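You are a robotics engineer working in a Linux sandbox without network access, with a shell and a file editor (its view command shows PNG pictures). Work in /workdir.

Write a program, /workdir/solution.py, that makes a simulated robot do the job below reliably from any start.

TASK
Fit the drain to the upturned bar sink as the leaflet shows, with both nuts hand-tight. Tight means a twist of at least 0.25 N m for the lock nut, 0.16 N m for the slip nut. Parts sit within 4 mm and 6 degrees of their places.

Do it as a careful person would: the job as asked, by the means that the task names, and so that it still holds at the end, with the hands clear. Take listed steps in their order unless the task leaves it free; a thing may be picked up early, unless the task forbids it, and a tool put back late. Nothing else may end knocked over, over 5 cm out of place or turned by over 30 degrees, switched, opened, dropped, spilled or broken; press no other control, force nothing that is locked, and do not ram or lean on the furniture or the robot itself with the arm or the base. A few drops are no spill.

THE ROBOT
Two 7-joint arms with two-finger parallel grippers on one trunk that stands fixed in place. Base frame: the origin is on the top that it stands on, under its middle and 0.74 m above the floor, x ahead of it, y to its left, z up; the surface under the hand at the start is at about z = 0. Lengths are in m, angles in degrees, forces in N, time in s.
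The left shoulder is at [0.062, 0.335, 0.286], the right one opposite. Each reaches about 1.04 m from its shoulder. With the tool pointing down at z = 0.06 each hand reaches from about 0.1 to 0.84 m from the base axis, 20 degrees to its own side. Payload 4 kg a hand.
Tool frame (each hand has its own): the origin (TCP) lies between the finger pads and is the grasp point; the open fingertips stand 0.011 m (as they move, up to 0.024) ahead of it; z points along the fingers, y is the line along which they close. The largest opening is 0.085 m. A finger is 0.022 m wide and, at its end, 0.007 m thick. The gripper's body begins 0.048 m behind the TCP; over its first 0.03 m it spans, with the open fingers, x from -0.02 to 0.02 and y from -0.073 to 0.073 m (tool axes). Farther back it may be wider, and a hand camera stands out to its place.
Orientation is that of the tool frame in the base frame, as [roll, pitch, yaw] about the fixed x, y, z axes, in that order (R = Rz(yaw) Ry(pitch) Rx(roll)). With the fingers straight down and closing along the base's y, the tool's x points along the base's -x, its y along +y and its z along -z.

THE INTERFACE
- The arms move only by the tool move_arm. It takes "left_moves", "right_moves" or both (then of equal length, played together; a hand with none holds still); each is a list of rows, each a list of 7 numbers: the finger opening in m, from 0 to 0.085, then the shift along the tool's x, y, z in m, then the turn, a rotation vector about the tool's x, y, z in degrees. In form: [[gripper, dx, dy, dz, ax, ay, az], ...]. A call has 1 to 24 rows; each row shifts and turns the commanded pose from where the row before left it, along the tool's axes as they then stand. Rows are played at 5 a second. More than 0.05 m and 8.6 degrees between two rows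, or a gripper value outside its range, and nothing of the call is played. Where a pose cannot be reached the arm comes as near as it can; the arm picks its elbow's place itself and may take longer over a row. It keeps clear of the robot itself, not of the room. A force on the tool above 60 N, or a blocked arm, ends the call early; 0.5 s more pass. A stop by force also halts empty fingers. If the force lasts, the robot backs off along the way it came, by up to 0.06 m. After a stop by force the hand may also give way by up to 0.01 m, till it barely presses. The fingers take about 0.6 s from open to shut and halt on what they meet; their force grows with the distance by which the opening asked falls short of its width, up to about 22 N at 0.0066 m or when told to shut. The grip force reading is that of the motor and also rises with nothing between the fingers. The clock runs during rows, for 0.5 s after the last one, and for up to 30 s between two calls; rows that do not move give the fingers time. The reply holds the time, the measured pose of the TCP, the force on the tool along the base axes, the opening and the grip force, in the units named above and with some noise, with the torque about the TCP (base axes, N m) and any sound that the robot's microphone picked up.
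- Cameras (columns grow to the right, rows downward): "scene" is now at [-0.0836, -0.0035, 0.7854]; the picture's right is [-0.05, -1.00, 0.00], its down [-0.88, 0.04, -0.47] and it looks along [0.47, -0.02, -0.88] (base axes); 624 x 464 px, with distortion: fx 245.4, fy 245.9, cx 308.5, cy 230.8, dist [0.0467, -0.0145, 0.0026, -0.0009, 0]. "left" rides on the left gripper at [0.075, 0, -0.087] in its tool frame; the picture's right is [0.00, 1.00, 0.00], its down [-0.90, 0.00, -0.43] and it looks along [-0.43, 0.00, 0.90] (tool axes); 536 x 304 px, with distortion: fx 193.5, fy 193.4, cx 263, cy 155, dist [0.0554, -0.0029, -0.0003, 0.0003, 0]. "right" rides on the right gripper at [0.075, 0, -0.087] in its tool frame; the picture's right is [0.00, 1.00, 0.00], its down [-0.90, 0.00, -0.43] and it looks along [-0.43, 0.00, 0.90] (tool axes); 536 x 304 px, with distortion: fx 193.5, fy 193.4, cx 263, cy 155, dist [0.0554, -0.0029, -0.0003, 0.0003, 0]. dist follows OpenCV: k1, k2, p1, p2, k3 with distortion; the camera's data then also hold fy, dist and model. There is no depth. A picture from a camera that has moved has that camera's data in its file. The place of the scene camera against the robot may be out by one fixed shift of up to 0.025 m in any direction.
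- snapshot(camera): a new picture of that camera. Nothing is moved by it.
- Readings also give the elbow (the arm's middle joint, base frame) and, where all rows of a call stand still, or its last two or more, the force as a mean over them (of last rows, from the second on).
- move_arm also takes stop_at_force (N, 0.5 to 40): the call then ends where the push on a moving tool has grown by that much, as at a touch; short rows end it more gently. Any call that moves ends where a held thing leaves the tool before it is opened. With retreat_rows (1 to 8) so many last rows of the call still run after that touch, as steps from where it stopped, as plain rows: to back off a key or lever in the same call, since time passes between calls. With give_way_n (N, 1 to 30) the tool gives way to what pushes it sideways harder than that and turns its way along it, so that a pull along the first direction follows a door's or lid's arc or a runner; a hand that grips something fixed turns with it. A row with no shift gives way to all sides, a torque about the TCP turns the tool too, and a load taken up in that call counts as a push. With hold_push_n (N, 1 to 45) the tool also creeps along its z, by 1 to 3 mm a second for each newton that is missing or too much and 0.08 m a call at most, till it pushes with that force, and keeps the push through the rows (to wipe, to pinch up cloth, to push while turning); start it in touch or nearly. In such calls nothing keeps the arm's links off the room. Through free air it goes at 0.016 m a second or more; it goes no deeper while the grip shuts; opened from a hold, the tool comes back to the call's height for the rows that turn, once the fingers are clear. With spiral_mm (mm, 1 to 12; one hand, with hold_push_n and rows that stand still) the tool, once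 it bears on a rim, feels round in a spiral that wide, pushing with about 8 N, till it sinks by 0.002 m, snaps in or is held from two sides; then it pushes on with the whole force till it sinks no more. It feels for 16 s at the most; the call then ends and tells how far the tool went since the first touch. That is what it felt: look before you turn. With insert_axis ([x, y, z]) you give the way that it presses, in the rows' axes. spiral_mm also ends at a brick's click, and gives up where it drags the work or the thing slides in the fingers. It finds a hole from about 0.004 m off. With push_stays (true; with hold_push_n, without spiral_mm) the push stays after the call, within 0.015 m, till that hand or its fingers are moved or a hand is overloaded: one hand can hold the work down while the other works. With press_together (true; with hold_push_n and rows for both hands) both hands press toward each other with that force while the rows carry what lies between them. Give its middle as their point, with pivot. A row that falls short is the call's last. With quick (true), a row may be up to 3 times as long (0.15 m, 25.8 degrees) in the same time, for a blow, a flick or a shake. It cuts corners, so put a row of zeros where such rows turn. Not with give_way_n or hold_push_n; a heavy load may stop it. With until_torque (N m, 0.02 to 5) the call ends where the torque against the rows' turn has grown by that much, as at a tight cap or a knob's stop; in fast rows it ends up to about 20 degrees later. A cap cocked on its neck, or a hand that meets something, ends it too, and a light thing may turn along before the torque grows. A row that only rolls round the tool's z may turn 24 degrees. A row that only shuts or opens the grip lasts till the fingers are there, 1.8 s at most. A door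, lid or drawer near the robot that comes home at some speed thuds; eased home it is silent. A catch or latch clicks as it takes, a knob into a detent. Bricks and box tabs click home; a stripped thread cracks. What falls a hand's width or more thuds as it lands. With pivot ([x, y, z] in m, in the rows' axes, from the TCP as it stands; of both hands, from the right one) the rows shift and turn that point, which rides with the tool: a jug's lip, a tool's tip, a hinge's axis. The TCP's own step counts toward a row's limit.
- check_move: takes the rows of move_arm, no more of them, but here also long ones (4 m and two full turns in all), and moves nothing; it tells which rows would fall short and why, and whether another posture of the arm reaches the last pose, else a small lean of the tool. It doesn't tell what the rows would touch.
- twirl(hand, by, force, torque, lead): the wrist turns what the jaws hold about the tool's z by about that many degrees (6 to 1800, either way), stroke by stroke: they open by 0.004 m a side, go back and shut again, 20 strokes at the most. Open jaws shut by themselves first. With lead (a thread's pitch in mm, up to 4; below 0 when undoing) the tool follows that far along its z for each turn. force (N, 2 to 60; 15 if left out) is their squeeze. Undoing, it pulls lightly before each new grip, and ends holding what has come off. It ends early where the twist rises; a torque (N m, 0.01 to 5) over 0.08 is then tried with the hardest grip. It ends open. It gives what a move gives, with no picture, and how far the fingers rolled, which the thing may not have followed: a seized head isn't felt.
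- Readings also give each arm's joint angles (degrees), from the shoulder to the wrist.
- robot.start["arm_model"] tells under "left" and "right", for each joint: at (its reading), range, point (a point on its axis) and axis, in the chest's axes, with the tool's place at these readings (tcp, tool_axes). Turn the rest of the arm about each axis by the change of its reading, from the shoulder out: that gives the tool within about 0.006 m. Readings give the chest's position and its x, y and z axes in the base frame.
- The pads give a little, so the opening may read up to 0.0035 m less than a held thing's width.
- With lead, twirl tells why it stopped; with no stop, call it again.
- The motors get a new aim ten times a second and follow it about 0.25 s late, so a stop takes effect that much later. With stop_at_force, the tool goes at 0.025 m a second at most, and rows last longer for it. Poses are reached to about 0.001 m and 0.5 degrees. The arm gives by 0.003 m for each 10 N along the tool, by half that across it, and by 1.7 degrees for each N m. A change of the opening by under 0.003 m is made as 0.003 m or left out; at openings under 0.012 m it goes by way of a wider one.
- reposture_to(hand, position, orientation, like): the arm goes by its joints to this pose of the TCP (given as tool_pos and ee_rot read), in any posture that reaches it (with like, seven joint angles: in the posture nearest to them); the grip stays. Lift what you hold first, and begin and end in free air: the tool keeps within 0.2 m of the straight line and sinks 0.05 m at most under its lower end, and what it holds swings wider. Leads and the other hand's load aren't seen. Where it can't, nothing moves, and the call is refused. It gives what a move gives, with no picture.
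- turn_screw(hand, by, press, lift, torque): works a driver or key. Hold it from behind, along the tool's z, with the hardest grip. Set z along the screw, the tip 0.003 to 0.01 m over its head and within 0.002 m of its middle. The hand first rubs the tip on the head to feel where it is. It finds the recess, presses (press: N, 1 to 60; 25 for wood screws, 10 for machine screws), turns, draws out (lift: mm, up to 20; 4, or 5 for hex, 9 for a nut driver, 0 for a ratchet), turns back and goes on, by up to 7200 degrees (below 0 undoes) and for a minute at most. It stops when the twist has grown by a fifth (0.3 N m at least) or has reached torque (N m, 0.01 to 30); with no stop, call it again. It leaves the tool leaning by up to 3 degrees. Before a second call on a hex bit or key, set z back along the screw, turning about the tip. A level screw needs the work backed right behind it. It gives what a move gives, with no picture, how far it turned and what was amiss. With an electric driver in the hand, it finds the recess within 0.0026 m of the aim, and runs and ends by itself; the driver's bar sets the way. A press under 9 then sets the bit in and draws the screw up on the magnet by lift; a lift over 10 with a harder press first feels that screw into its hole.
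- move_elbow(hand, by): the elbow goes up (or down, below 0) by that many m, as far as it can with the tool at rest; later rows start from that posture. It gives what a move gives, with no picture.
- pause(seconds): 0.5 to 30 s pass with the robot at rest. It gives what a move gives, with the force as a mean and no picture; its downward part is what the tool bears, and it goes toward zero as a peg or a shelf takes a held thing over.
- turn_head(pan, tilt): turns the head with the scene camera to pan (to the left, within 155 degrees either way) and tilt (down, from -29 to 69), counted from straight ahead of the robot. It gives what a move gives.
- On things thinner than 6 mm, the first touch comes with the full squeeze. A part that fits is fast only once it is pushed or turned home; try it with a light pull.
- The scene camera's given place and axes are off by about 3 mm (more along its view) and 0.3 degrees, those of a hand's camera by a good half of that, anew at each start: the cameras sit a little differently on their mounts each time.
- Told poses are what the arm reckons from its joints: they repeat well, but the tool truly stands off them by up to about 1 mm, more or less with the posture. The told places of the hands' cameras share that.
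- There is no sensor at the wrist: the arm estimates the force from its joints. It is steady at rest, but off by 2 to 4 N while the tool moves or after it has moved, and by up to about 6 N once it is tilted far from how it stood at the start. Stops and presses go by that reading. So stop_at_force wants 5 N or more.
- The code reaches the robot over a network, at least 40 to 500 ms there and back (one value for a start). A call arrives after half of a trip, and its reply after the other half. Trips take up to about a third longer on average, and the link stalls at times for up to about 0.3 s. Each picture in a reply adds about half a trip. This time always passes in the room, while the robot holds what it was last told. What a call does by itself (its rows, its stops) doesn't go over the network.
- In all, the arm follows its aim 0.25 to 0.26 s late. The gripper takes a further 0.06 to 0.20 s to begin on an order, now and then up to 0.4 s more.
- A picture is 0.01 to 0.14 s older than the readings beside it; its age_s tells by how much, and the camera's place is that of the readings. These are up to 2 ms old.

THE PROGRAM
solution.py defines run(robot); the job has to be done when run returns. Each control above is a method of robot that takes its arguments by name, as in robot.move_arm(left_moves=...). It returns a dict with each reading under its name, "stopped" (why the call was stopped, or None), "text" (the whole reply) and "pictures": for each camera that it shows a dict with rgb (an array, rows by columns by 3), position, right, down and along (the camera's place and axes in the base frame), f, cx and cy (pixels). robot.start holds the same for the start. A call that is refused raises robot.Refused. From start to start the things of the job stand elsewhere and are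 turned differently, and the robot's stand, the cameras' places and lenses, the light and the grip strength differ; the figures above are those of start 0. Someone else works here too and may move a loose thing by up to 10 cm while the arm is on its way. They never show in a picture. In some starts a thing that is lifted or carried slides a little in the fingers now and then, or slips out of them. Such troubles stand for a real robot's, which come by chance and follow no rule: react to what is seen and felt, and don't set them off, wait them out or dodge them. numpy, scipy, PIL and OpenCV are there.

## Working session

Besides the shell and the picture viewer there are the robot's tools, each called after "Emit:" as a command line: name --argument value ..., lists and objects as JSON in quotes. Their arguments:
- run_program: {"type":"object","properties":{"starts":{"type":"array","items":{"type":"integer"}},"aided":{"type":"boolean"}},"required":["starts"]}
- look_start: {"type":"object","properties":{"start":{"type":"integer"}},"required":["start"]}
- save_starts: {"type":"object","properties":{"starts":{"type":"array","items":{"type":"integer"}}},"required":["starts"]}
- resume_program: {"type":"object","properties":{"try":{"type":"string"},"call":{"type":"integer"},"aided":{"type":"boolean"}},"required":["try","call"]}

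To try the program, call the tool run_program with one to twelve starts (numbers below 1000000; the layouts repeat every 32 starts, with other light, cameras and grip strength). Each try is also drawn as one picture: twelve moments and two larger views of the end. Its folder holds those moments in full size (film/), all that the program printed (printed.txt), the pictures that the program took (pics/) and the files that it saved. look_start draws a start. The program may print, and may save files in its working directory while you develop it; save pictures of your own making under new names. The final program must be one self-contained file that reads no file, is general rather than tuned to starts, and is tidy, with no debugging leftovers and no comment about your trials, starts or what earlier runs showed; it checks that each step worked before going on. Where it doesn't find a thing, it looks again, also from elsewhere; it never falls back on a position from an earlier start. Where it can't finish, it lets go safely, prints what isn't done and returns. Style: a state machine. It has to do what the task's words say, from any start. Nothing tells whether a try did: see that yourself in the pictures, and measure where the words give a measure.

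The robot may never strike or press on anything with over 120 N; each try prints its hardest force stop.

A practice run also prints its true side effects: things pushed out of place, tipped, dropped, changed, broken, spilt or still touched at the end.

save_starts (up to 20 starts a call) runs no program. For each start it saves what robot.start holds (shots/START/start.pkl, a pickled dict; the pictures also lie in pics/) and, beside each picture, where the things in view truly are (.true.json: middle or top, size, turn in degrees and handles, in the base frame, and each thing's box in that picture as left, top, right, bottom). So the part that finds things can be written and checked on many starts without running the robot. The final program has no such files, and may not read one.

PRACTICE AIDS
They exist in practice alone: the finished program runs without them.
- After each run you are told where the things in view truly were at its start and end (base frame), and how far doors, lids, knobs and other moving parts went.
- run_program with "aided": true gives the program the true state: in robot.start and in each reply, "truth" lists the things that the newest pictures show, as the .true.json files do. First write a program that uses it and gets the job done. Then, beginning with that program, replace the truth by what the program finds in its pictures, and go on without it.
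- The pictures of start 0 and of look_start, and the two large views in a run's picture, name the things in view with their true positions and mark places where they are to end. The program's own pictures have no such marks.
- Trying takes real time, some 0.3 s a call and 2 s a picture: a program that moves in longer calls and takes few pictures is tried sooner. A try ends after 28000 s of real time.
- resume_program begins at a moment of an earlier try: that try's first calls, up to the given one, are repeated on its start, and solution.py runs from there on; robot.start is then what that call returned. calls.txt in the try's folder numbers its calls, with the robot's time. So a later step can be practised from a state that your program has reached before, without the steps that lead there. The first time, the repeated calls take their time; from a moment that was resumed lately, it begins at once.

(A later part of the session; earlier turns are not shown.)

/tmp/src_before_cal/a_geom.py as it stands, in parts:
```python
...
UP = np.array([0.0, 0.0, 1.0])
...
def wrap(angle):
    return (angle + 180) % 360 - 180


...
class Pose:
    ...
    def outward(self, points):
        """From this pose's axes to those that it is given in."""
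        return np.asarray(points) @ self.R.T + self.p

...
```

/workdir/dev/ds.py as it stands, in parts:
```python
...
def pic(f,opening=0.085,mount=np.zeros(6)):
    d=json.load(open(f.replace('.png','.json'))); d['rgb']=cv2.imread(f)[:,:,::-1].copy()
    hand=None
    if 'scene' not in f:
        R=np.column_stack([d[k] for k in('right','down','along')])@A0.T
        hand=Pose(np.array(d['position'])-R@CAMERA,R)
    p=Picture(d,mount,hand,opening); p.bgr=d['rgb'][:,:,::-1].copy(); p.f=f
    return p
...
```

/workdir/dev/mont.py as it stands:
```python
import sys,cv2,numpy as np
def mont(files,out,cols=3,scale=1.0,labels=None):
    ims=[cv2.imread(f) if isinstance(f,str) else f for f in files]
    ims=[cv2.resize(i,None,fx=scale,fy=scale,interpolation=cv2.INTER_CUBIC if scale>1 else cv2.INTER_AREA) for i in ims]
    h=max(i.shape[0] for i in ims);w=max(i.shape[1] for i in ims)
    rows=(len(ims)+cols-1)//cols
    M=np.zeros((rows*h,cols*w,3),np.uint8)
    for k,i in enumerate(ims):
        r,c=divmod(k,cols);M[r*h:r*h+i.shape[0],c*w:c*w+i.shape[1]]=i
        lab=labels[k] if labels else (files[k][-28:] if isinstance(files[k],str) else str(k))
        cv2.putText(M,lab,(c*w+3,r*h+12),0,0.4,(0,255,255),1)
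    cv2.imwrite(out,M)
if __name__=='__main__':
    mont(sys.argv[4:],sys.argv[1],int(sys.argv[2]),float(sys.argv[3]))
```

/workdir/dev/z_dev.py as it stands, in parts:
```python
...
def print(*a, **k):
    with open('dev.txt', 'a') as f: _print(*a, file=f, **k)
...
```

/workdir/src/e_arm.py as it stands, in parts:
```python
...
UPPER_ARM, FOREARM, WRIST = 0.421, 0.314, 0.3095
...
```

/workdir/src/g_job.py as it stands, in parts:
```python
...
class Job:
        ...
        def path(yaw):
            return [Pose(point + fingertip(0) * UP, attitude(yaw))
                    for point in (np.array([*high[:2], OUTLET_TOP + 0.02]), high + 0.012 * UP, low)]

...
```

```bash
cd /workdir; cat src/a_geom.py | sed -n 1,129p; sed -n 1,120p src/b_things.py
```

```text
"""Fit the strainer drain to the upturned bar sink, in the leaflet's order.

Every part of the drain is a turned shape, so it is found by matching the outline of its
profile to the pictures. The sink is found by the two dark pads beside its outlet.
Lengths are in m and angles in degrees, in the base frame unless stated otherwise.
"""
import itertools
from collections import Counter
from contextlib import suppress
from dataclasses import dataclass

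import cv2
import numpy as np
from scipy import ndimage
from scipy.spatial import ConvexHull
from scipy.spatial.transform import Rotation

UP = np.array([0.0, 0.0, 1.0])
HANDS = ("left", "right")


# ---------------------------------------------------------------------------- geometry

def rating(pair):
    """Pairs of a rating and a thing are compared by this."""
    return pair[0]


def length(v):
    return np.linalg.norm(v, axis=-1)


def unit(v):
    return v / (length(v)[..., None] + 1e-12)


def heading(angle):
    return np.array([np.cos(np.radians(angle)), np.sin(np.radians(angle)), 0.0])


def bearing(v):
    return np.degrees(np.arctan2(v[1], v[0]))


def wrap(angle):
    return (angle + 180) % 360 - 180


def angle_between(a, b):
    return np.degrees(np.arccos(np.clip(unit(a) @ unit(b), -1, 1)))


def turn(vector):
    """The rotation matrix of a rotation vector in degrees."""
    return cv2.Rodrigues(np.radians(np.asarray(vector, float)))[0]


def frame_along(axis):
    """Axes whose z is the given direction."""
    side = unit(np.cross(axis, [0.0, 1.0, 0.0] if abs(axis[1]) < 0.9 else [1.0, 0.0, 0.0]))
    return np.column_stack([side, np.cross(axis, side), axis])


def tipped_to(axis):
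    """The least rotation that takes the vertical to this direction."""
    return turn(unit(np.cross(UP, axis)) * angle_between(UP, axis))


def grid(reach, step, axes):
    """Shifts along two axes, within reach."""
    steps = np.arange(-round(reach / step), round(reach / step) + 1) * step
    return np.array(list(itertools.product(steps, steps))) @ np.asarray(axes, float)


def attitude(yaw, lean=0.0):
    """Tool axes: fingers down, camera toward yaw, then leaned about the closing line.

    A positive lean swings the fingers toward yaw and so raises the camera."""
    ahead = heading(yaw)
    return np.column_stack([ahead, np.cross(-UP, ahead), -UP]) @ turn([0, lean, 0])


def circle(radius, z, count=8):
    return np.array([radius * heading(a) + z * UP for a in np.arange(count) * 360 / count])


@dataclass
class Pose:
    p: np.ndarray
    R: np.ndarray

    def outward(self, points):
        """From this pose's axes to those that it is given in."""
        return np.asarray(points) @ self.R.T + self.p

    def inward(self, points):
        return (np.asarray(points) - self.p) @ self.R

    def moved(self, shift):
        return Pose(self.p + shift, self.R)

    def carrying(self, other):
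        return Pose(self.outward(other.p), self.R @ other.R)

    def seen_from(self, other):
        return Pose(other.inward(self.p), other.R.T @ self.R)

    def toward(self, other, share):
        swing = Rotation.from_matrix(self.R.T @ other.R).as_rotvec(degrees=True)
        return Pose(self.p + share * (other.p - self.p), self.R @ turn(share * swing))

    def apart(self, other):
        """Distance and angle to another pose."""
        cosine = (np.trace(self.R.T @ other.R) - 1) / 2
        return length(other.p - self.p), np.degrees(np.arccos(np.clip(cosine, -1, 1)))

    @property
    def axis(self):
        return self.R[:, 2]

    @property
    def yaw(self):
        return bearing(self.R[:, 1]) + 90

    @property
    def lean(self):
        return np.degrees(np.arctan2(self.axis @ heading(self.yaw), -self.axis[2]))


# ---------------------------------------------------------------------------- the things

SINK_TOP = 0.127
SINK_HALF = (0.124, 0.116)                  # half width of the bowl at the table and on top
RIM_TOP, RIM_WIDTH = 0.003, 0.026           # the flat rim on which the bowl stands
PAD_SPAN, PAD_HALF = (0.0647, 0.0985), 0.0596  # a pad's distances from the outlet; half length
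REST_TOP = 0.018
OUTLET_TOP = 0.193
PITCH = 0.0022

# Weights of red, green and blue that make a material stand out, and the level it passes.
TINTS = {"black": ((-0.33, -0.33, -0.33), -0.75), "dark": ((-0.33, -0.33, -0.33), -9.0),
         "red": ((1.0, -1.5, 0.0), 0.05), "brass": ((0.0, 1.0, -1.2), -0.15),
         "blue": ((-1.2, 0.0, 1.0), 0.05), "bright": ((0.0, 0.0, 1.0), 0.0),
         "light": ((0.25, 0.4, 0.35), 0.0), "grey": ((-0.6, 0.0, 1.0), 0.0)}


@dataclass(eq=False)
class Part:
    """A turned part. Its origin is the middle of its foot, the right way up.

    A face with a tone below 0 is in the dark unless the part is upside down."""
    name: str
    tint: str
    profile: tuple      # corners (radius, height, tone of the face to the next corner)
    seat: float         # height of its foot where it is put on
    width: float = 0.0  # what the jaws close on
    grip: float = 0.0   # height of the fingertips over its foot

    def __post_init__(self):
        self.profile = np.array(self.profile, float)
        corners = self.profile[:, :2]
        self.radius, self.height = corners.max(axis=0)
        self.cloud = np.vstack([circle(r, z, 12)       # points all over its surface
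                                for a, b in zip(corners, np.roll(corners, -1, axis=0))
                                for r, z in np.linspace(a, b, int(length(b - a) / 0.012) + 2)[1:]])

    def radius_at(self, z):
        """The outer radius at these heights; zero above and below the part."""
        outside = self.profile[1:self.profile[:, 1].argmax() + 1]
        return np.interp(z, outside[:, 1], outside[:, 0], left=0, right=0)


def band(inner, outer, height, wall=1.0):
    return (inner, 0, 1), (outer, 0, wall), (outer, height, 1), (inner, height, wall)


OUTLET = Part("outlet", "bright", ((0, 0, 1), (0.0425, 0, 1), (0.0425, 0.010, 1),
                                   (0.023, 0.037, 1), (0.023, 0.066, 1), (0, 0.066, 1)), SINK_TOP)
GASKET = Part("rubber gasket", "black", band(0.043, 0.0538, 0.003), 0.127, 0.011)
RING = Part("friction ring", "red", band(0.043, 0.054, 0.002), 0.130, 0.011)
SHELL = Part("lock shell", "bright",
             ((0.044, 0, 1), (0.053, 0, 1), (0.053, 0.004, 1), (0.0287, 0.0335, 0.6), (0.0287, 0.042, 1),
              (0.024, 0.042, 0), (0.024, 0.0335, -0.6), (0.044, 0.009, -0.6)), 0.132, 0.057, 0.033)
LOCK_NUT = Part("lock nut", "brass", band(0.0242, 0.027, 0.009, 0.5), 0.183, 0.057, 0.0015)
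WASHER = Part("tailpiece washer", "blue",
              ((0.0152, 0, 1), (0.0166, 0, 0.8), (0.0166, 0.002, 1), (0.0222, 0.002, 0.8),
               (0.0222, 0.0035, 1), (0.0166, 0.0035, 0.8), (0.0166, 0.0115, 1),
               (0.0152, 0.0115, 0.8)), 0.191, 0.034, 0.0053)
TAILPIECE = Part("tailpiece", "bright",
                 ((0.0164, 0, 1), (0.022, 0, 0.6), (0.022, 0.002, 0.6), (0.0185, 0.002, 0.6),
                  (0.0185, 0.076, 1), (0.0164, 0.076, 0.2)), 0.195, 0.037, 0.045)
SLIP_NUT = Part("slip nut", "bright",
                ((0.0232, 0, 1), (0.0263, 0, 0), (0.0263, 0.015, 1), (0.02, 0.015, 0),
                 (0.02, 0.012, 0.5), (0.0232, 0.012, 0)), 0.192, 0.057, 0.003)
PARTS = (GASKET, RING, SHELL, LOCK_NUT, WASHER, TAILPIECE, SLIP_NUT)
RINGS = (GASKET, RING)
PERCHED = (TAILPIECE, SLIP_NUT)     # these go onto a part that only lies loose in its place
WALL, WALL_WIDTH = 0.0485, 0.011    # mean radius and width of a ring's wall, and of the shell's lip
ROLLING = {TAILPIECE: 90, SHELL: 126}       # tilt of the parts that can lie on their sides
NUTS = (LOCK_NUT, SLIP_NUT)
TIGHT_SEAT = {LOCK_NUT: 0.174, SLIP_NUT: 0.185}


def upright(pose):
    return pose.axis[2] > 0.7


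def on_side(pose):
    return abs(pose.axis[2]) < 0.7


def on_sink(pose):
    return pose.p[2] > SINK_TOP - 0.02


def pinched(part, pose):
    """Whether a part is too wide for the jaws as it lies, and so is taken by its wall."""
    return part in RINGS or (part is SHELL and pose.axis[2] < 0)


def span(part, pose):
    """What the jaws close on when they take a part as it lies."""
    if pinched(part, pose):
        return WALL_WIDTH
    return part.width if upright(pose) or part is not WASHER else 2 * part.radius


def cast(part, origin, rays):
    """How far along each ray the part is met (in its own frame), and that face's tone."""
    r0, z0, tone = part.profile.T[:, :, None]
    r1, z1, _ = np.roll(part.profile, -1, axis=0).T[:, :, None]
    flat = z0 == z1
    with np.errstate(all="ignore"):
        t = (z0 - origin[2]) / rays[:, 2]
        r = np.hypot(origin[0] + t * rays[:, 0], origin[1] + t * rays[:, 1])
        depth = np.where(flat & ((r - r0) * (r - r1) <= 0) & (t > 0), t, np.inf)
        slope = (r1 - r0) / (z1 - z0)
        level = r0 + slope * (origin[2] - z0)
        a = rays[:, 0] ** 2 + rays[:, 1] ** 2 - (slope * rays[:, 2]) ** 2
        b = rays[:, :2] @ origin[:2] - slope * rays[:, 2] * level
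        root = np.sqrt(b * b - a * (origin[:2] @ origin[:2] - level ** 2))
        for t in ((-b - root) / a, (-b + root) / a):
            z = origin[2] + t * rays[:, 2]
            met = ~flat & ((z - z0) * (z - z1) <= 0) & (t > 0) & (t < depth)
            depth = np.where(met, t, depth)
    nearest = depth.min(axis=0)
    return nearest, np.where(np.isfinite(nearest), tone[depth.argmin(axis=0), 0], 0.0)
```

Emit:
run_program --starts '[101,102,103,104,105,106,107,108,109,110,111,112]'

```text
start 101: the program ran to its end; ended at 845 s after 444 calls; force stops 0; side effects: none; picture: runs/094_start101/film.png
truly, at the start (base frame, m): rubber gasket middle [0.148, 0.147, 0.02], turned -73.0 degrees; friction ring middle [0.189, 0.017, 0.019], turned -73.0 degrees; lock shell middle [0.396, -0.507, 0.021], turned -4.0 degrees; tailpiece washer middle [0.284, -0.437, 0.006], turned -130.0 degrees; flanged tailpiece middle [0.499, -0.572, 0.038], turned -150.0 degrees; lock nut middle [0.353, -0.626, 0.005], turned -29.0 degrees; bar sink middle [0.36, -0.23, 0.097], turned -90.0 degrees; drain leaflet middle [0.561, 0.157, 0.133], turned -94.0 degrees; sink clip carton middle [0.68, -0.71, 0.04], turned -97.0 degrees
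truly, at the end (base frame, m): rubber gasket middle [0.361, -0.231, 0.129], turned -82.0 degrees; friction ring middle [0.361, -0.23, 0.131], turned 6.0 degrees; lock shell middle [0.362, -0.231, 0.153], turned 9.0 degrees; flanged tailpiece middle [0.362, -0.231, 0.233], turned -150.0 degrees; lock nut middle [0.362, -0.231, 0.178], turned -50.0 degrees; slip nut middle [0.362, -0.231, 0.193], turned -64.0 degrees; drain leaflet middle [0.561, 0.157, 0.133], turned -94.0 degrees; seal rest middle [0.169, 0.082, 0.009], turned -73.0 degrees
The drain is fitted and both nuts are tight.

start 102: the program ran to its end; ended at 922 s after 448 calls; force stops 0; side effects: none; picture: runs/094_start102/film.png
truly, at the start (base frame, m): rubber gasket middle [0.324, 0.314, 0.02], turned -95.0 degrees; friction ring middle [0.313, 0.178, 0.019], turned -95.0 degrees; lock shell middle [0.506, -0.403, 0.021], turned -179.0 degrees; tailpiece washer middle [0.207, -0.437, 0.006], turned 89.0 degrees; flanged tailpiece middle [0.401, -0.518, 0.038], turned -34.0 degrees; lock nut middle [0.144, -0.004, 0.005], turned 178.0 degrees; slip nut middle [0.077, -0.2, 0.008], turned -156.0 degrees; bar sink middle [0.36, -0.08, 0.097], turned -90.0 degrees; sink clip carton middle [0.68, -0.56, 0.04], turned -97.0 degrees
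truly, at the end (base frame, m): rubber gasket middle [0.358, -0.079, 0.129], turned -97.0 degrees; friction ring middle [0.359, -0.079, 0.131], turned -92.0 degrees; lock shell middle [0.359, -0.079, 0.153], turned 177.0 degrees; flanged tailpiece middle [0.36, -0.079, 0.233], turned -34.0 degrees; lock nut middle [0.359, -0.079, 0.178], turned 152.0 degrees; slip nut middle [0.359, -0.079, 0.193], turned -127.0 degrees; seal rest middle [0.319, 0.246, 0.009], turned -95.0 degrees; drain leaflet middle [0.591, 0.336, 0.133], turned -89.0 degrees
The drain is fitted and both nuts are tight.

start 103: the program ran to its end; ended at 851 s after 477 calls; force stops 0; side effects: none; picture: runs/094_start103/film.png
truly, at the start (base frame, m): rubber gasket middle [0.611, -0.431, 0.02], turned 137.0 degrees; friction ring middle [0.511, -0.339, 0.019], turned 137.0 degrees; lock shell middle [0.302, 0.1, 0.021], turned 107.0 degrees; tailpiece washer middle [-0.087, 0.061, 0.006], turned -74.0 degrees; flanged tailpiece middle [0.078, -0.126, 0.038], turned 55.0 degrees; lock nut middle [0.003, 0.108, 0.005], turned -31.0 degrees; slip nut middle [0.131, -0.016, 0.008], turned 176.0 degrees; drain leaflet middle [0.477, -0.626, 0.133], turned 127.0 degrees; bar sink middle [0.29, -0.233, 0.097], turned 135.0 degrees; seal rest middle [0.561, -0.385, 0.009], turned 137.0 degrees
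truly, at the end (base frame, m): rubber gasket middle [0.291, -0.232, 0.129], turned 132.0 degrees; friction ring middle [0.292, -0.233, 0.131], turned 137.0 degrees; lock shell middle [0.291, -0.233, 0.153], turned 105.0 degrees; tailpiece washer middle [0.291, -0.233, 0.196], turned -74.0 degrees; flanged tailpiece middle [0.291, -0.233, 0.233], turned 116.0 degrees; lock nut middle [0.291, -0.233, 0.178], turned -49.0 degrees; slip nut middle [0.291, -0.233, 0.193], turned -144.0 degrees; sink clip carton middle [-0.276, -0.12, 0.04], turned 128.0 degrees
The drain is fitted and both nuts are tight.

start 104: the program ran to its end; ended at 771 s after 432 calls; force stops 0; side effects: none; picture: runs/094_start104/film.png
truly, at the start (base frame, m): rubber gasket middle [0.154, 0.144, 0.02], turned -70.0 degrees; friction ring middle [0.2, 0.016, 0.019], turned -70.0 degrees; lock shell middle [0.314, -0.555, 0.021], turned -70.0 degrees; tailpiece washer middle [0.159, -0.463, 0.006], turned 154.0 degrees; flanged tailpiece middle [0.172, -0.644, 0.038], turned 57.0 degrees; lock nut middle [0.153, -0.342, 0.005], turned 7.0 degrees; slip nut middle [0.33, -0.715, 0.008], turned 91.0 degrees; bar sink middle [0.36, -0.23, 0.097], turned -90.0 degrees; drain leaflet middle [0.638, 0.056, 0.133], turned -90.0 degrees
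truly, at the end (base frame, m): rubber gasket middle [0.359, -0.23, 0.129], turned -76.0 degrees; lock shell middle [0.36, -0.229, 0.153], turned -73.0 degrees; tailpiece washer middle [0.359, -0.229, 0.196], turned 169.0 degrees; flanged tailpiece middle [0.359, -0.229, 0.233], turned 58.0 degrees; lock nut middle [0.36, -0.229, 0.178], turned -11.0 degrees; slip nut middle [0.36, -0.229, 0.193], turned 161.0 degrees
The drain is fitted and both nuts are tight.

start 105: the program ran to its end; ended at 1127 s after 513 calls; force stops 0; side effects: none; picture: runs/094_start105/film.png
truly, at the start (base frame, m): rubber gasket middle [0.65, -0.42, 0.02], turned 161.0 degrees; friction ring middle [0.521, -0.376, 0.019], turned 161.0 degrees; lock shell middle [0.151, 0.013, 0.021], turned -124.0 degrees; tailpiece washer middle [0.097, 0.197, 0.006], turned -56.0 degrees; flanged tailpiece middle [0.007, -0.173, 0.038], turned 94.0 degrees; lock nut middle [0.094, -0.123, 0.005], turned 9.0 degrees; slip nut middle [0.247, 0.125, 0.008], turned 51.0 degrees; drain leaflet middle [0.442, -0.629, 0.133], turned 138.0 degrees; bar sink middle [0.29, -0.233, 0.097], turned 135.0 degrees
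truly, at the end (base frame, m): rubber gasket middle [0.292, -0.234, 0.129], turned 164.0 degrees; friction ring middle [0.292, -0.235, 0.131], turned 164.0 degrees; lock shell middle [0.292, -0.234, 0.153], turned -128.0 degrees; flanged tailpiece middle [0.292, -0.235, 0.233], turned 136.0 degrees; lock nut middle [0.292, -0.234, 0.178], turned -47.0 degrees; slip nut middle [0.292, -0.234, 0.193], turned -99.0 degrees; drain leaflet middle [0.442, -0.629, 0.133], turned 138.0 degrees; bar sink middle [0.292, -0.234, 0.097], turned 132.0 degrees
The drain is fitted and both nuts are tight.

start 106: the program ran to its end; ended at 969 s after 449 calls; force stops 0; side effects: none; picture: runs/094_start106/film.png
truly, at the start (base frame, m): rubber gasket middle [0.283, 0.295, 0.02], turned -95.0 degrees; friction ring middle [0.272, 0.16, 0.019], turned -95.0 degrees; lock shell middle [0.424, -0.545, 0.021], turned 179.0 degrees; tailpiece washer middle [0.313, -0.506, 0.006], turned 45.0 degrees; flanged tailpiece middle [0.368, -0.309, 0.038], turned 82.0 degrees; lock nut middle [0.224, -0.299, 0.005], turned -50.0 degrees; slip nut middle [0.46, -0.38, 0.008], turned -20.0 degrees; bar sink middle [0.31, -0.08, 0.097], turned -90.0 degrees; sink clip carton middle [0.63, -0.56, 0.04], turned -97.0 degrees
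truly, at the end (base frame, m): rubber gasket middle [0.307, -0.08, 0.129], turned -95.0 degrees; friction ring middle [0.306, -0.08, 0.131], turned -89.0 degrees; lock shell middle [0.307, -0.08, 0.153], turned 176.0 degrees; flanged tailpiece middle [0.307, -0.08, 0.233], turned 81.0 degrees; lock nut middle [0.307, -0.08, 0.178], turned -74.0 degrees; slip nut middle [0.307, -0.08, 0.193], turned 119.0 degrees; drain leaflet middle [0.531, 0.306, 0.133], turned -87.0 degrees; seal rest middle [0.277, 0.228, 0.009], turned -95.0 degrees
The drain is fitted and both nuts are tight.

start 107: the program ran to its end; ended at 770 s after 422 calls; force stops 0; side effects: none; picture: runs/094_start107/film.png
truly, at the start (base frame, m): rubber gasket middle [0.26, 0.39, 0.02], turned -66.0 degrees; friction ring middle [0.316, 0.266, 0.019], turned -66.0 degrees; lock shell middle [0.218, -0.338, 0.021], turned -124.0 degrees; tailpiece washer middle [0.385, -0.449, 0.006], turned -138.0 degrees; flanged tailpiece middle [0.481, -0.332, 0.038], turned 0.0 degrees; lock nut middle [0.559, -0.237, 0.005], turned 72.0 degrees; slip nut middle [0.375, -0.249, 0.008], turned 56.0 degrees; bar sink middle [0.36, -0.03, 0.097], turned -90.0 degrees; drain leaflet middle [0.601, 0.365, 0.133], turned -82.0 degrees
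truly, at the end (base frame, m): rubber gasket middle [0.359, -0.029, 0.129], turned -67.0 degrees; friction ring middle [0.36, -0.029, 0.131], turned -67.0 degrees; lock shell middle [0.36, -0.028, 0.153], turned -129.0 degrees; tailpiece washer middle [0.36, -0.028, 0.196], turned -142.0 degrees; flanged tailpiece middle [0.36, -0.029, 0.233], turned -3.0 degrees; lock nut middle [0.36, -0.028, 0.178], turned 97.0 degrees; slip nut middle [0.36, -0.028, 0.193], turned 27.0 degrees; drain leaflet middle [0.601, 0.365, 0.133], turned -82.0 degrees; seal rest middle [0.288, 0.328, 0.009], turned -66.0 degrees
The drain is fitted and both nuts are tight.

start 108: the program ran to its end; ended at 816 s after 492 calls; force stops 0; side effects: drain slip nut is still touched; picture: runs/094_start108/film.png
truly, at the start (base frame, m): rubber gasket middle [0.197, 0.367, 0.02], turned -71.0 degrees; friction ring middle [0.242, 0.239, 0.019], turned -71.0 degrees; lock shell middle [0.321, -0.311, 0.021], turned 180.0 degrees; tailpiece washer middle [0.277, -0.428, 0.006], turned -65.0 degrees; flanged tailpiece middle [0.409, -0.435, 0.038], turned -175.0 degrees; lock nut middle [0.195, -0.313, 0.005], turned -111.0 degrees; slip nut middle [0.267, -0.544, 0.008], turned 149.0 degrees; bar sink middle [0.36, -0.03, 0.097], turned -90.0 degrees; sink clip carton middle [0.68, -0.51, 0.04], turned -97.0 degrees
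truly, at the end (base frame, m): rubber gasket middle [0.361, -0.03, 0.129], turned -80.0 degrees; friction ring middle [0.359, -0.03, 0.131], turned -9.0 degrees; lock shell middle [0.36, -0.03, 0.153], turned 177.0 degrees; tailpiece washer middle [0.36, -0.032, 0.198], turned -72.0 degrees; flanged tailpiece middle [0.36, -0.03, 0.234], turned 172.0 degrees; lock nut middle [0.36, -0.03, 0.178], turned -133.0 degrees; slip nut middle [0.272, -0.452, 0.362], turned -119.0 degrees; seal rest middle [0.219, 0.305, 0.009], turned -70.0 degrees; drain leaflet middle [0.606, 0.364, 0.133], turned -74.0 degrees
he measured one.
Setback: the right arm was stopped: stopped in row 2 (right hand): the arm was blocked (forearm on something outside); the commanded pose is now the measured one.
Setback: the right arm was stopped: stopped in row 2 (right hand): the arm was blocked (forearm on something outside); the commanded pose is now the measured one.
Setback: the right arm was stopped: stopped in row 1 (right hand): the arm was blocked (forearm on something outside); the commanded pose is now the measured one.
Setback: the right arm was stopped: stopped in row 2 (right hand): the arm was blocked (forearm on something outside); the commanded pose is now the measured one.
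Setback: the right arm was stopped: stopped in row 2 (right hand): the arm was blocked (forearm on something outside); the commanded pose is now the measured one.
Setback: the right arm was stopped: stopped in row 2 (right hand): the arm was blocked (forearm on something outside); the commanded pose is now the measured one.
Setback: the right arm was stopped: stopped in row 2 (right hand): the arm was blocked (forearm on something outside); the commanded pose is now the measured one.
Setback: the right arm was stopped: stopped in row 2 (right hand): the arm was blocked (forearm on something outside); the commanded pose is now the measured one.
Setback: the right arm was stopped: stopped in row 4 (right hand): the arm was blocked (forearm on something outside); the commanded pose is now the measured one.
Setback: the right arm was stopped: stopped in row 2 (right hand): the arm was blocked (forearm on something outside); the commanded pose is now the measured one.
Setback: the right arm was stopped: stopped in row 2 (right hand): the arm was blocked (forearm on something outside); the commanded pose is now the measured one.
Setback: the right arm was stopped: stopped in row 2 (right hand): the arm was blocked (forearm on something outside); the commanded pose is now the measured one.
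Setback: the right arm was stopped: stopped in row 1 (right hand): the arm was blocked (forearm on something outside); the commanded pose is now the measured one.
Setback: the right arm was stopped: stopped in row 2 (right hand): the arm was blocked (forearm on something outside); the commanded pose is now the measured one.
Setback: the right arm was stopped: stopped in row 1 (right hand): the arm was blocked (forearm on something outside); the commanded pose is now the measured one.
Not done: the slip nut is not fitted.

start 109: the program ran to its end; ended at 746 s after 425 calls; force stops 0; side effects: none; picture: runs/094_start109/film.png
truly, at the start (base frame, m): rubber gasket middle [0.421, 0.375, 0.02], turned -95.0 degrees; friction ring middle [0.408, 0.24, 0.019], turned -95.0 degrees; lock shell middle [0.297, -0.276, 0.021], turned -75.0 degrees; tailpiece washer middle [0.39, -0.53, 0.006], turned -53.0 degrees; flanged tailpiece middle [0.146, -0.225, 0.038], turned 103.0 degrees; lock nut middle [0.448, -0.413, 0.005], turned 114.0 degrees; slip nut middle [0.257, -0.409, 0.008], turned 103.0 degrees; bar sink middle [0.36, -0.03, 0.097], turned -90.0 degrees; sink clip carton middle [0.68, -0.51, 0.04], turned -97.0 degrees
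truly, at the end (base frame, m): rubber gasket middle [0.357, -0.031, 0.129], turned -145.0 degrees; friction ring middle [0.357, -0.031, 0.131], turned -101.0 degrees; lock shell middle [0.358, -0.031, 0.153], turned -77.0 degrees; flanged tailpiece middle [0.358, -0.032, 0.233], turned 103.0 degrees; lock nut middle [0.358, -0.031, 0.178], turned 104.0 degrees; slip nut middle [0.358, -0.031, 0.193], turned 118.0 degrees; drain leaflet middle [0.655, 0.314, 0.133], turned -85.0 degrees; seal rest middle [0.415, 0.308, 0.009], turned -95.0 degrees
The drain is fitted and both nuts are tight.

start 110: the program ran to its end; ended at 952 s after 567 calls; force stops 0; side effects: none; picture: runs/094_start110/film.png
truly, at the start (base frame, m): rubber gasket middle [0.225, 0.339, 0.02], turned -67.0 degrees; friction ring middle [0.277, 0.214, 0.019], turned -67.0 degrees; lock shell middle [0.213, -0.272, 0.021], turned -112.0 degrees; tailpiece washer middle [0.276, -0.463, 0.006], turned -122.0 degrees; flanged tailpiece middle [0.484, -0.246, 0.038], turned 12.0 degrees; lock nut middle [0.626, -0.195, 0.005], turned -141.0 degrees; slip nut middle [0.446, -0.446, 0.008], turned 72.0 degrees; bar sink middle [0.36, -0.03, 0.097], turned -90.0 degrees; drain leaflet middle [0.646, 0.269, 0.133], turned -95.0 degrees; sink clip carton middle [0.68, -0.51, 0.04], turned -97.0 degrees
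truly, at the end (base frame, m): rubber gasket middle [0.357, -0.029, 0.129], turned -64.0 degrees; friction ring middle [0.357, -0.029, 0.131], turned -67.0 degrees; lock shell middle [0.358, -0.03, 0.153], turned -110.0 degrees; flanged tailpiece middle [0.358, -0.03, 0.233], turned 135.0 degrees; lock nut middle [0.358, -0.03, 0.178], turned -130.0 degrees; slip nut middle [0.358, -0.03, 0.193], turned 119.0 degrees; seal rest middle [0.252, 0.27, 0.009], turned -58.0 degrees
Setback: the rubber gasket slipped out of the jaws.
Setback: the jaws did not close on the rubber gasket.
Setback: the tailpiece slipped out of the jaws.
The tailpiece is not in its place.
The drain is fitted and both nuts are tight.

start 111: the program ran to its end; ended at 847 s after 466 calls; force stops 0; side effects: none; picture: runs/094_start111/film.png
truly, at the start (base frame, m): rubber gasket middle [0.212, 0.26, 0.02], turned -96.0 degrees; friction ring middle [0.198, 0.125, 0.019], turned -96.0 degrees; lock shell middle [0.199, -0.434, 0.021], turned 124.0 degrees; tailpiece washer middle [0.352, -0.325, 0.006], turned 8.0 degrees; flanged tailpiece middle [0.436, -0.354, 0.038], turned -169.0 degrees; lock nut middle [0.382, -0.49, 0.005], turned 90.0 degrees; slip nut middle [0.291, -0.571, 0.008], turned -104.0 degrees; drain leaflet middle [0.611, 0.133, 0.133], turned -83.0 degrees; bar sink middle [0.31, -0.13, 0.097], turned -90.0 degrees
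truly, at the end (base frame, m): rubber gasket middle [0.309, -0.128, 0.129], turned -96.0 degrees; friction ring middle [0.31, -0.129, 0.131], turned -96.0 degrees; lock shell middle [0.31, -0.128, 0.153], turned 122.0 degrees; flanged tailpiece middle [0.31, -0.128, 0.233], turned -171.0 degrees; lock nut middle [0.31, -0.128, 0.178], turned 67.0 degrees; slip nut middle [0.31, -0.128, 0.193], turned 151.0 degrees
Setback: the slip nut slipped out of the jaws.
The slip nut is not in its place.
The drain is fitted and both nuts are tight.

start 112: the program ran to its end; ended at 846 s after 466 calls; force stops 0; side effects: none; picture: runs/094_start112/film.png
truly, at the start (base frame, m): rubber gasket middle [0.278, 0.322, 0.02], turned -90.0 degrees; friction ring middle [0.278, 0.186, 0.019], turned -90.0 degrees; lock shell middle [0.204, -0.317, 0.021], turned -82.0 degrees; flanged tailpiece middle [0.555, -0.271, 0.038], turned -147.0 degrees; lock nut middle [0.467, -0.498, 0.005], turned 167.0 degrees; slip nut middle [0.351, -0.365, 0.008], turned 126.0 degrees; bar sink middle [0.31, -0.08, 0.097], turned -90.0 degrees; sink clip carton middle [0.63, -0.56, 0.04], turned -97.0 degrees
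truly, at the end (base frame, m): rubber gasket middle [0.308, -0.081, 0.129], turned -91.0 degrees; friction ring middle [0.308, -0.079, 0.131], turned -94.0 degrees; lock shell middle [0.308, -0.08, 0.153], turned -88.0 degrees; flanged tailpiece middle [0.309, -0.08, 0.233], turned -152.0 degrees; lock nut middle [0.308, -0.08, 0.178], turned -152.0 degrees; slip nut middle [0.308, -0.08, 0.193], turned 123.0 degrees; drain leaflet middle [0.594, 0.304, 0.133], turned -93.0 degrees; seal rest middle [0.278, 0.254, 0.009], turned -90.0 degrees
The drain is fitted and both nuts are tight.
```

```bash
cd /workdir/runs/094_start108; ls; ls film pics | head -80; cut -c1-200 printed.txt | head -20; grep -n "" calls.txt | sed -n 325,385p | cut -c1-220
```

```text
calls.txt
film
film.png
pics
printed.txt
solution.py
film:
00_0s.png
01_33s.png
02_56s.png
03_96s.png
04_135s.png
05_173s.png
06_247s.png
07_312s.png
08_480s.png
09_658s.png
10_733s.png
11_816s.png

pics:
000_left.json
000_left.png
000_right.json
000_right.png
000_scene.json
000_scene.png
001_scene.json
001_scene.png
011_scene.json
011_scene.png
018_left.json
018_left.png
022_left.json
022_left.png
029_left.json
029_left.png
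036_left.json
036_left.png
049_right.json
049_right.png
055_right.json
055_right.png
060_right.json
060_right.png
065_right.json
065_right.png
070_right.json
070_right.png
080_right.json
080_right.png
094_right.json
094_right.png
104_right.json
104_right.png
108_right.json
108_right.png
114_right.json
114_right.png
130_right.json
130_right.png
135_right.json
135_right.png
139_right.json
139_right.png
148_right.json
148_right.png
164_left.json
164_left.png
168_left.json
168_left.png
180_left.json
180_left.png
189_left.json
189_left.png
198_left.json
198_left.png
202_left.json
202_left.png
208_left.json
208_left.png
216_left.json
216_left.png
226_left.json
226_left.png
231_left.json
Setback: the friction ring slipped out of the jaws.
Setback: the jaws did not close on the friction ring.
Setback: the lock nut slipped out of the jaws.
Setback: the lock nut slipped out of the jaws.
Setback: the slip nut slipped out of the jaws.
Setback: the right arm was stopped: stopped in row 6 (right hand): the arm was blocked (forearm on something outside); the commanded pose is now the measured one.
Setback: the right arm was stopped: stopped in row 2 (right hand): the arm was blocked (forearm on something outside); the commanded pose is now the measured one.
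Setback: the right arm was stopped: stopped in row 7 (right hand): the arm was blocked (forearm on something outside); the commanded pose is now the measured one.
Setback: the right arm was stopped: stopped in row 4 (right hand): the arm was blocked (forearm on something outside); the commanded pose is now the measured one.
Setback: the right arm was stopped: stopped in row 1 (right hand): the arm was blocked (forearm on something outside); the commanded pose is now the measured one.
Setback: the right arm was stopped: stopped in row 1 (right hand): the arm was blocked (forearm on something outside); the commanded pose is now the measured one.
Setback: the right arm was stopped: stopped in row 1 (right hand): the arm was blocked (forearm on something outside); the commanded pose is now the measured one.
Setback: the right arm was stopped: stopped in row 2 (right hand): the arm was blocked (forearm on something outside); the commanded pose is now the measured one.
Setback: the right arm was stopped: stopped in row 1 (right hand): the arm was blocked (forearm on something outside); the commanded pose is now the measured one.
Setback: the right arm was stopped: stopped in row 4 (right hand): the arm was blocked (forearm on something outside); the commanded pose is now the measured one.
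Setback: the right arm was stopped: stopped in row 1 (right hand): the arm was blocked (forearm on something outside); the commanded pose is now the measured one.
Setback: the right arm was stopped: stopped in row 1 (right hand): the arm was blocked (forearm on something outside); the commanded pose is now the measured one.
Setback: the right arm was stopped: stopped in row 1 (right hand): the arm was blocked (forearm on something outside); the commanded pose is now the measured one.
Setback: the right arm was stopped: stopped in row 1 (right hand): the arm was blocked (forearm on something outside); the commanded pose is now the measured one.
Setback: the right arm was stopped: stopped in row 2 (right hand): the arm was blocked (forearm on something outside); the commanded pose is now the measured one.
325:325 592.6 s move_arm
326:326 592.8 s snapshot
327:327 594.3 s move_arm
328:328 596.8 s move_arm
329:329 597.9 s move_arm
330:330 599.3 s move_arm
331:331 599.6 s check_move
332:332 600.7 s move_arm
333:333 601.6 s move_arm
334:334 601.8 s snapshot
335:335 602.5 s check_move
336:336 606.9 s move_arm
337:337 608.8 s move_arm
338:338 610.4 s move_arm
339:339 610.7 s snapshot
340:340 611.8 s check_move
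341:341 616.1 s move_arm
342:342 617.8 s reposture_to
343:343 619.9 s reposture_to
344:344 621.3 s move_arm
345:345 622.7 s reposture_to
346:346 623.6 s move_arm
347:347 623.8 s snapshot
348:348 625.3 s move_arm
349:349 628.2 s move_arm
350:350 629.3 s move_arm
351:351 629.5 s snapshot
352:352 631.5 s move_arm
353:353 631.7 s check_move
354:354 633.0 s move_arm
355:355 633.3 s check_move
356:356 637.8 s move_arm
357:357 639.8 s reposture_to
358:358 642.7 s move_arm
359:359 643.8 s move_arm
360:360 644.1 s check_move
361:361 646.0 s move_arm
362:362 648.0 s reposture_to
363:363 648.9 s move_arm
364:364 649.1 s snapshot
365:365 655.2 s check_move
366:366 657.9 s move_arm
367:367 658.8 s move_arm
368:368 659.1 s snapshot
369:369 664.4 s check_move
370:370 667.2 s move_arm
371:371 668.8 s reposture_to
372:372 669.8 s move_arm
373:373 670.0 s snapshot
374:374 674.9 s check_move
375:375 679.1 s move_arm
376:376 681.0 s reposture_to
377:377 682.8 s move_arm
378:378 684.8 s reposture_to
379:379 685.7 s move_arm
380:380 686.0 s snapshot
381:381 691.9 s move_arm
382:382 694.8 s move_arm
383:383 696.0 s move_arm
384:384 696.2 s snapshot
385:385 698.1 s move_arm
```

View /workdir/runs/094_start108/film.png

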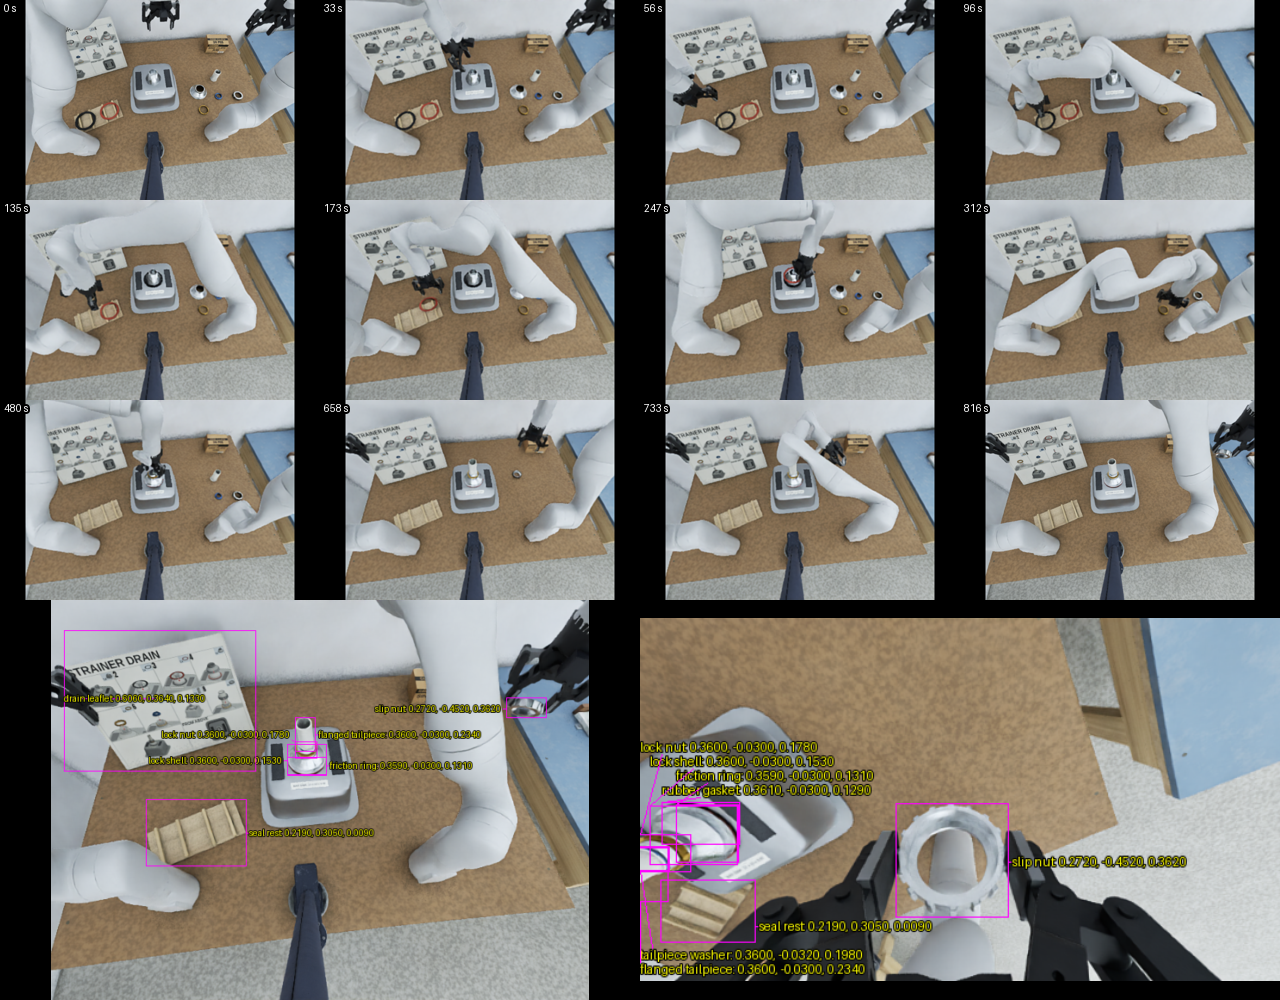

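```bash
cd /workdir/runs/094_start108; grep -n "" calls.txt | sed -n 385,492p | cut -d: -f2 | awk '{printf "%s %s %s | ", $1,$2,$4} END{print ""}' | fold -w 200; ls pics | grep png | tail -22 | tr '\n' ' '; cd ../../dev; cat > x14.py <<'E'
from ds import *
for f in sorted(glob.glob('/workdir/runs/094_start108/pics/3[2-9]*.png')+glob.glob('/workdir/runs/094_start108/pics/4*.png')):
    p=pic(f)
    if p.hand: print(os.path.basename(f),np.round(p.hand.p,3),round(wrap(p.hand.yaw)),round(p.hand.lean),'wrist',np.round(p.hand.outward(-WRIST*UP),3))
E
python3 x14.py; cat resume.py
```

```text
385 698.1 move_arm | 386 698.4 check_move | 387 699.7 move_arm | 388 700.2 check_move | 389 704.2 move_arm | 390 707.7 move_arm | 391 709.3 reposture_to | 392 710.3 reposture_to | 393 711.3 move_arm |
 394 714.0 move_arm | 395 714.2 check_move | 396 715.5 move_arm | 397 716.0 check_move | 398 718.2 move_arm | 399 718.6 check_move | 400 719.7 move_arm | 401 721.3 reposture_to | 402 722.3 reposture_t
o | 403 723.3 move_arm | 404 726.0 move_arm | 405 726.2 check_move | 406 727.3 move_arm | 407 727.9 check_move | 408 730.3 move_arm | 409 730.8 check_move | 410 732.8 move_arm | 411 733.4 check_move |
 412 735.3 move_arm | 413 735.9 check_move | 414 737.9 move_arm | 415 738.1 check_move | 416 739.5 move_arm | 417 740.1 check_move | 418 742.3 move_arm | 419 742.9 check_move | 420 744.9 move_arm | 42
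1 745.1 check_move | 422 746.4 move_arm | 423 747.0 check_move | 424 748.6 move_arm | 425 749.2 check_move | 426 750.4 move_arm | 427 750.9 check_move | 428 752.1 move_arm | 429 752.7 check_move | 430
 753.8 move_arm | 431 754.4 check_move | 432 755.5 move_arm | 433 756.1 check_move | 434 757.3 move_arm | 435 757.8 check_move | 436 759.0 move_arm | 437 759.5 check_move | 438 760.8 move_arm | 439 76
1.5 check_move | 440 762.7 move_arm | 441 763.3 check_move | 442 764.5 move_arm | 443 765.1 check_move | 444 766.1 move_arm | 445 766.7 check_move | 446 767.9 move_arm | 447 768.5 check_move | 448 769
.7 move_arm | 449 770.3 check_move | 450 771.5 move_arm | 451 772.1 check_move | 452 773.1 move_arm | 453 773.7 check_move | 454 775.0 move_arm | 455 775.5 check_move | 456 776.8 move_arm | 457 777.3 
check_move | 458 778.5 move_arm | 459 779.0 check_move | 460 780.3 move_arm | 461 780.9 check_move | 462 782.1 move_arm | 463 782.6 check_move | 464 784.2 move_arm | 465 784.8 check_move | 466 786.1 m
ove_arm | 467 786.7 check_move | 468 787.9 move_arm | 469 788.6 check_move | 470 789.8 move_arm | 471 790.3 check_move | 472 791.4 move_arm | 473 792.0 check_move | 474 793.3 move_arm | 475 793.9 chec
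k_move | 476 795.1 move_arm | 477 795.8 check_move | 478 796.9 move_arm | 479 798.8 move_arm | 480 799.1 check_move | 481 800.4 move_arm | 482 800.7 check_move | 483 805.0 move_arm | 484 806.9 repostu
re_to | 485 807.9 reposture_to | 486 808.9 reposture_to | 487 810.8 move_arm | 488 811.9 reposture_to | 489 813.1 reposture_to | 490 814.2 reposture_to | 491 815.2 reposture_to | 492 816.2 move_arm | 
283_left.png 289_left.png 295_left.png 302_left.png 312_left.png 323_right.png 330_right.png 339_right.png 348_right.png 352_right.png 356_right.png 361_right.png 370_right.png 378_right.png 383_right.png 391_right.png 396_right.png 409_right.png 414_right.png 419_right.png 426_right.png 431_right.png 323_right.png [ 0.292 -0.442  0.103] -45 -16 wrist [ 0.353 -0.502  0.4  ]
330_right.png [ 0.278 -0.429  0.031] -45 -16 wrist [ 0.338 -0.492  0.328]
339_right.png [ 0.36  -0.031  0.249] -45 -16 wrist [ 0.422 -0.092  0.546]
348_right.png [ 0.391 -0.063  0.297] -45 -12 wrist [ 0.435 -0.109  0.6  ]
352_right.png [ 0.446 -0.471  0.175] -45 0 wrist [ 0.447 -0.472  0.484]
356_right.png [ 0.42  -0.446  0.143] -45 -8 wrist [ 0.45  -0.476  0.45 ]
361_right.png [ 0.411 -0.439  0.07 ] -45 -8 wrist [ 0.442 -0.469  0.376]
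370_right.png [ 0.363 -0.035  0.297] -45 -8 wrist [ 0.392 -0.066  0.604]
378_right.png [ 0.39  -0.062  0.301] -45 -12 wrist [ 0.435 -0.108  0.604]
383_right.png [ 0.31  -0.571  0.176] -30 0 wrist [ 0.31  -0.57   0.485]
391_right.png [ 0.294 -0.497  0.084] -120 40 wrist [ 0.395 -0.326  0.321]
396_right.png [ 0.271 -0.54   0.026] -120 40 wrist [ 0.371 -0.368  0.263]
409_right.png [ 0.36  -0.389  0.176] -90 0 wrist [ 0.361 -0.389  0.485]
414_right.png [ 0.496 -0.358  0.198] -30 0 wrist [ 0.497 -0.359  0.507]
419_right.png [ 0.437 -0.294  0.109] -44 36 wrist [ 0.343 -0.134  0.357]
426_right.png [ 0.398 -0.39   0.06 ] 45 60 wrist [ 0.209 -0.58   0.214]
431_right.png [ 0.444 -0.343  0.022] 45 60 wrist [ 0.255 -0.532  0.176]
_J = Job.__init__
def _jinit(self, robot):
    if 'arm_model' not in robot.start:
        s = pickle.load(open('/workdir/shots/0/start.pkl', 'rb'))
        r = robot.pause(seconds=0.5)
        for k, v in r.items(): robot.start[k] = v
        for k in ('arm_model', 'head pan, tilt', 'chest position'): robot.start.setdefault(k, s[k])
    _J(self, robot)
    for arm in self.arms: arm.jaws = min(arm.opening, WIDEST)
Job.__init__ = _jinit
```

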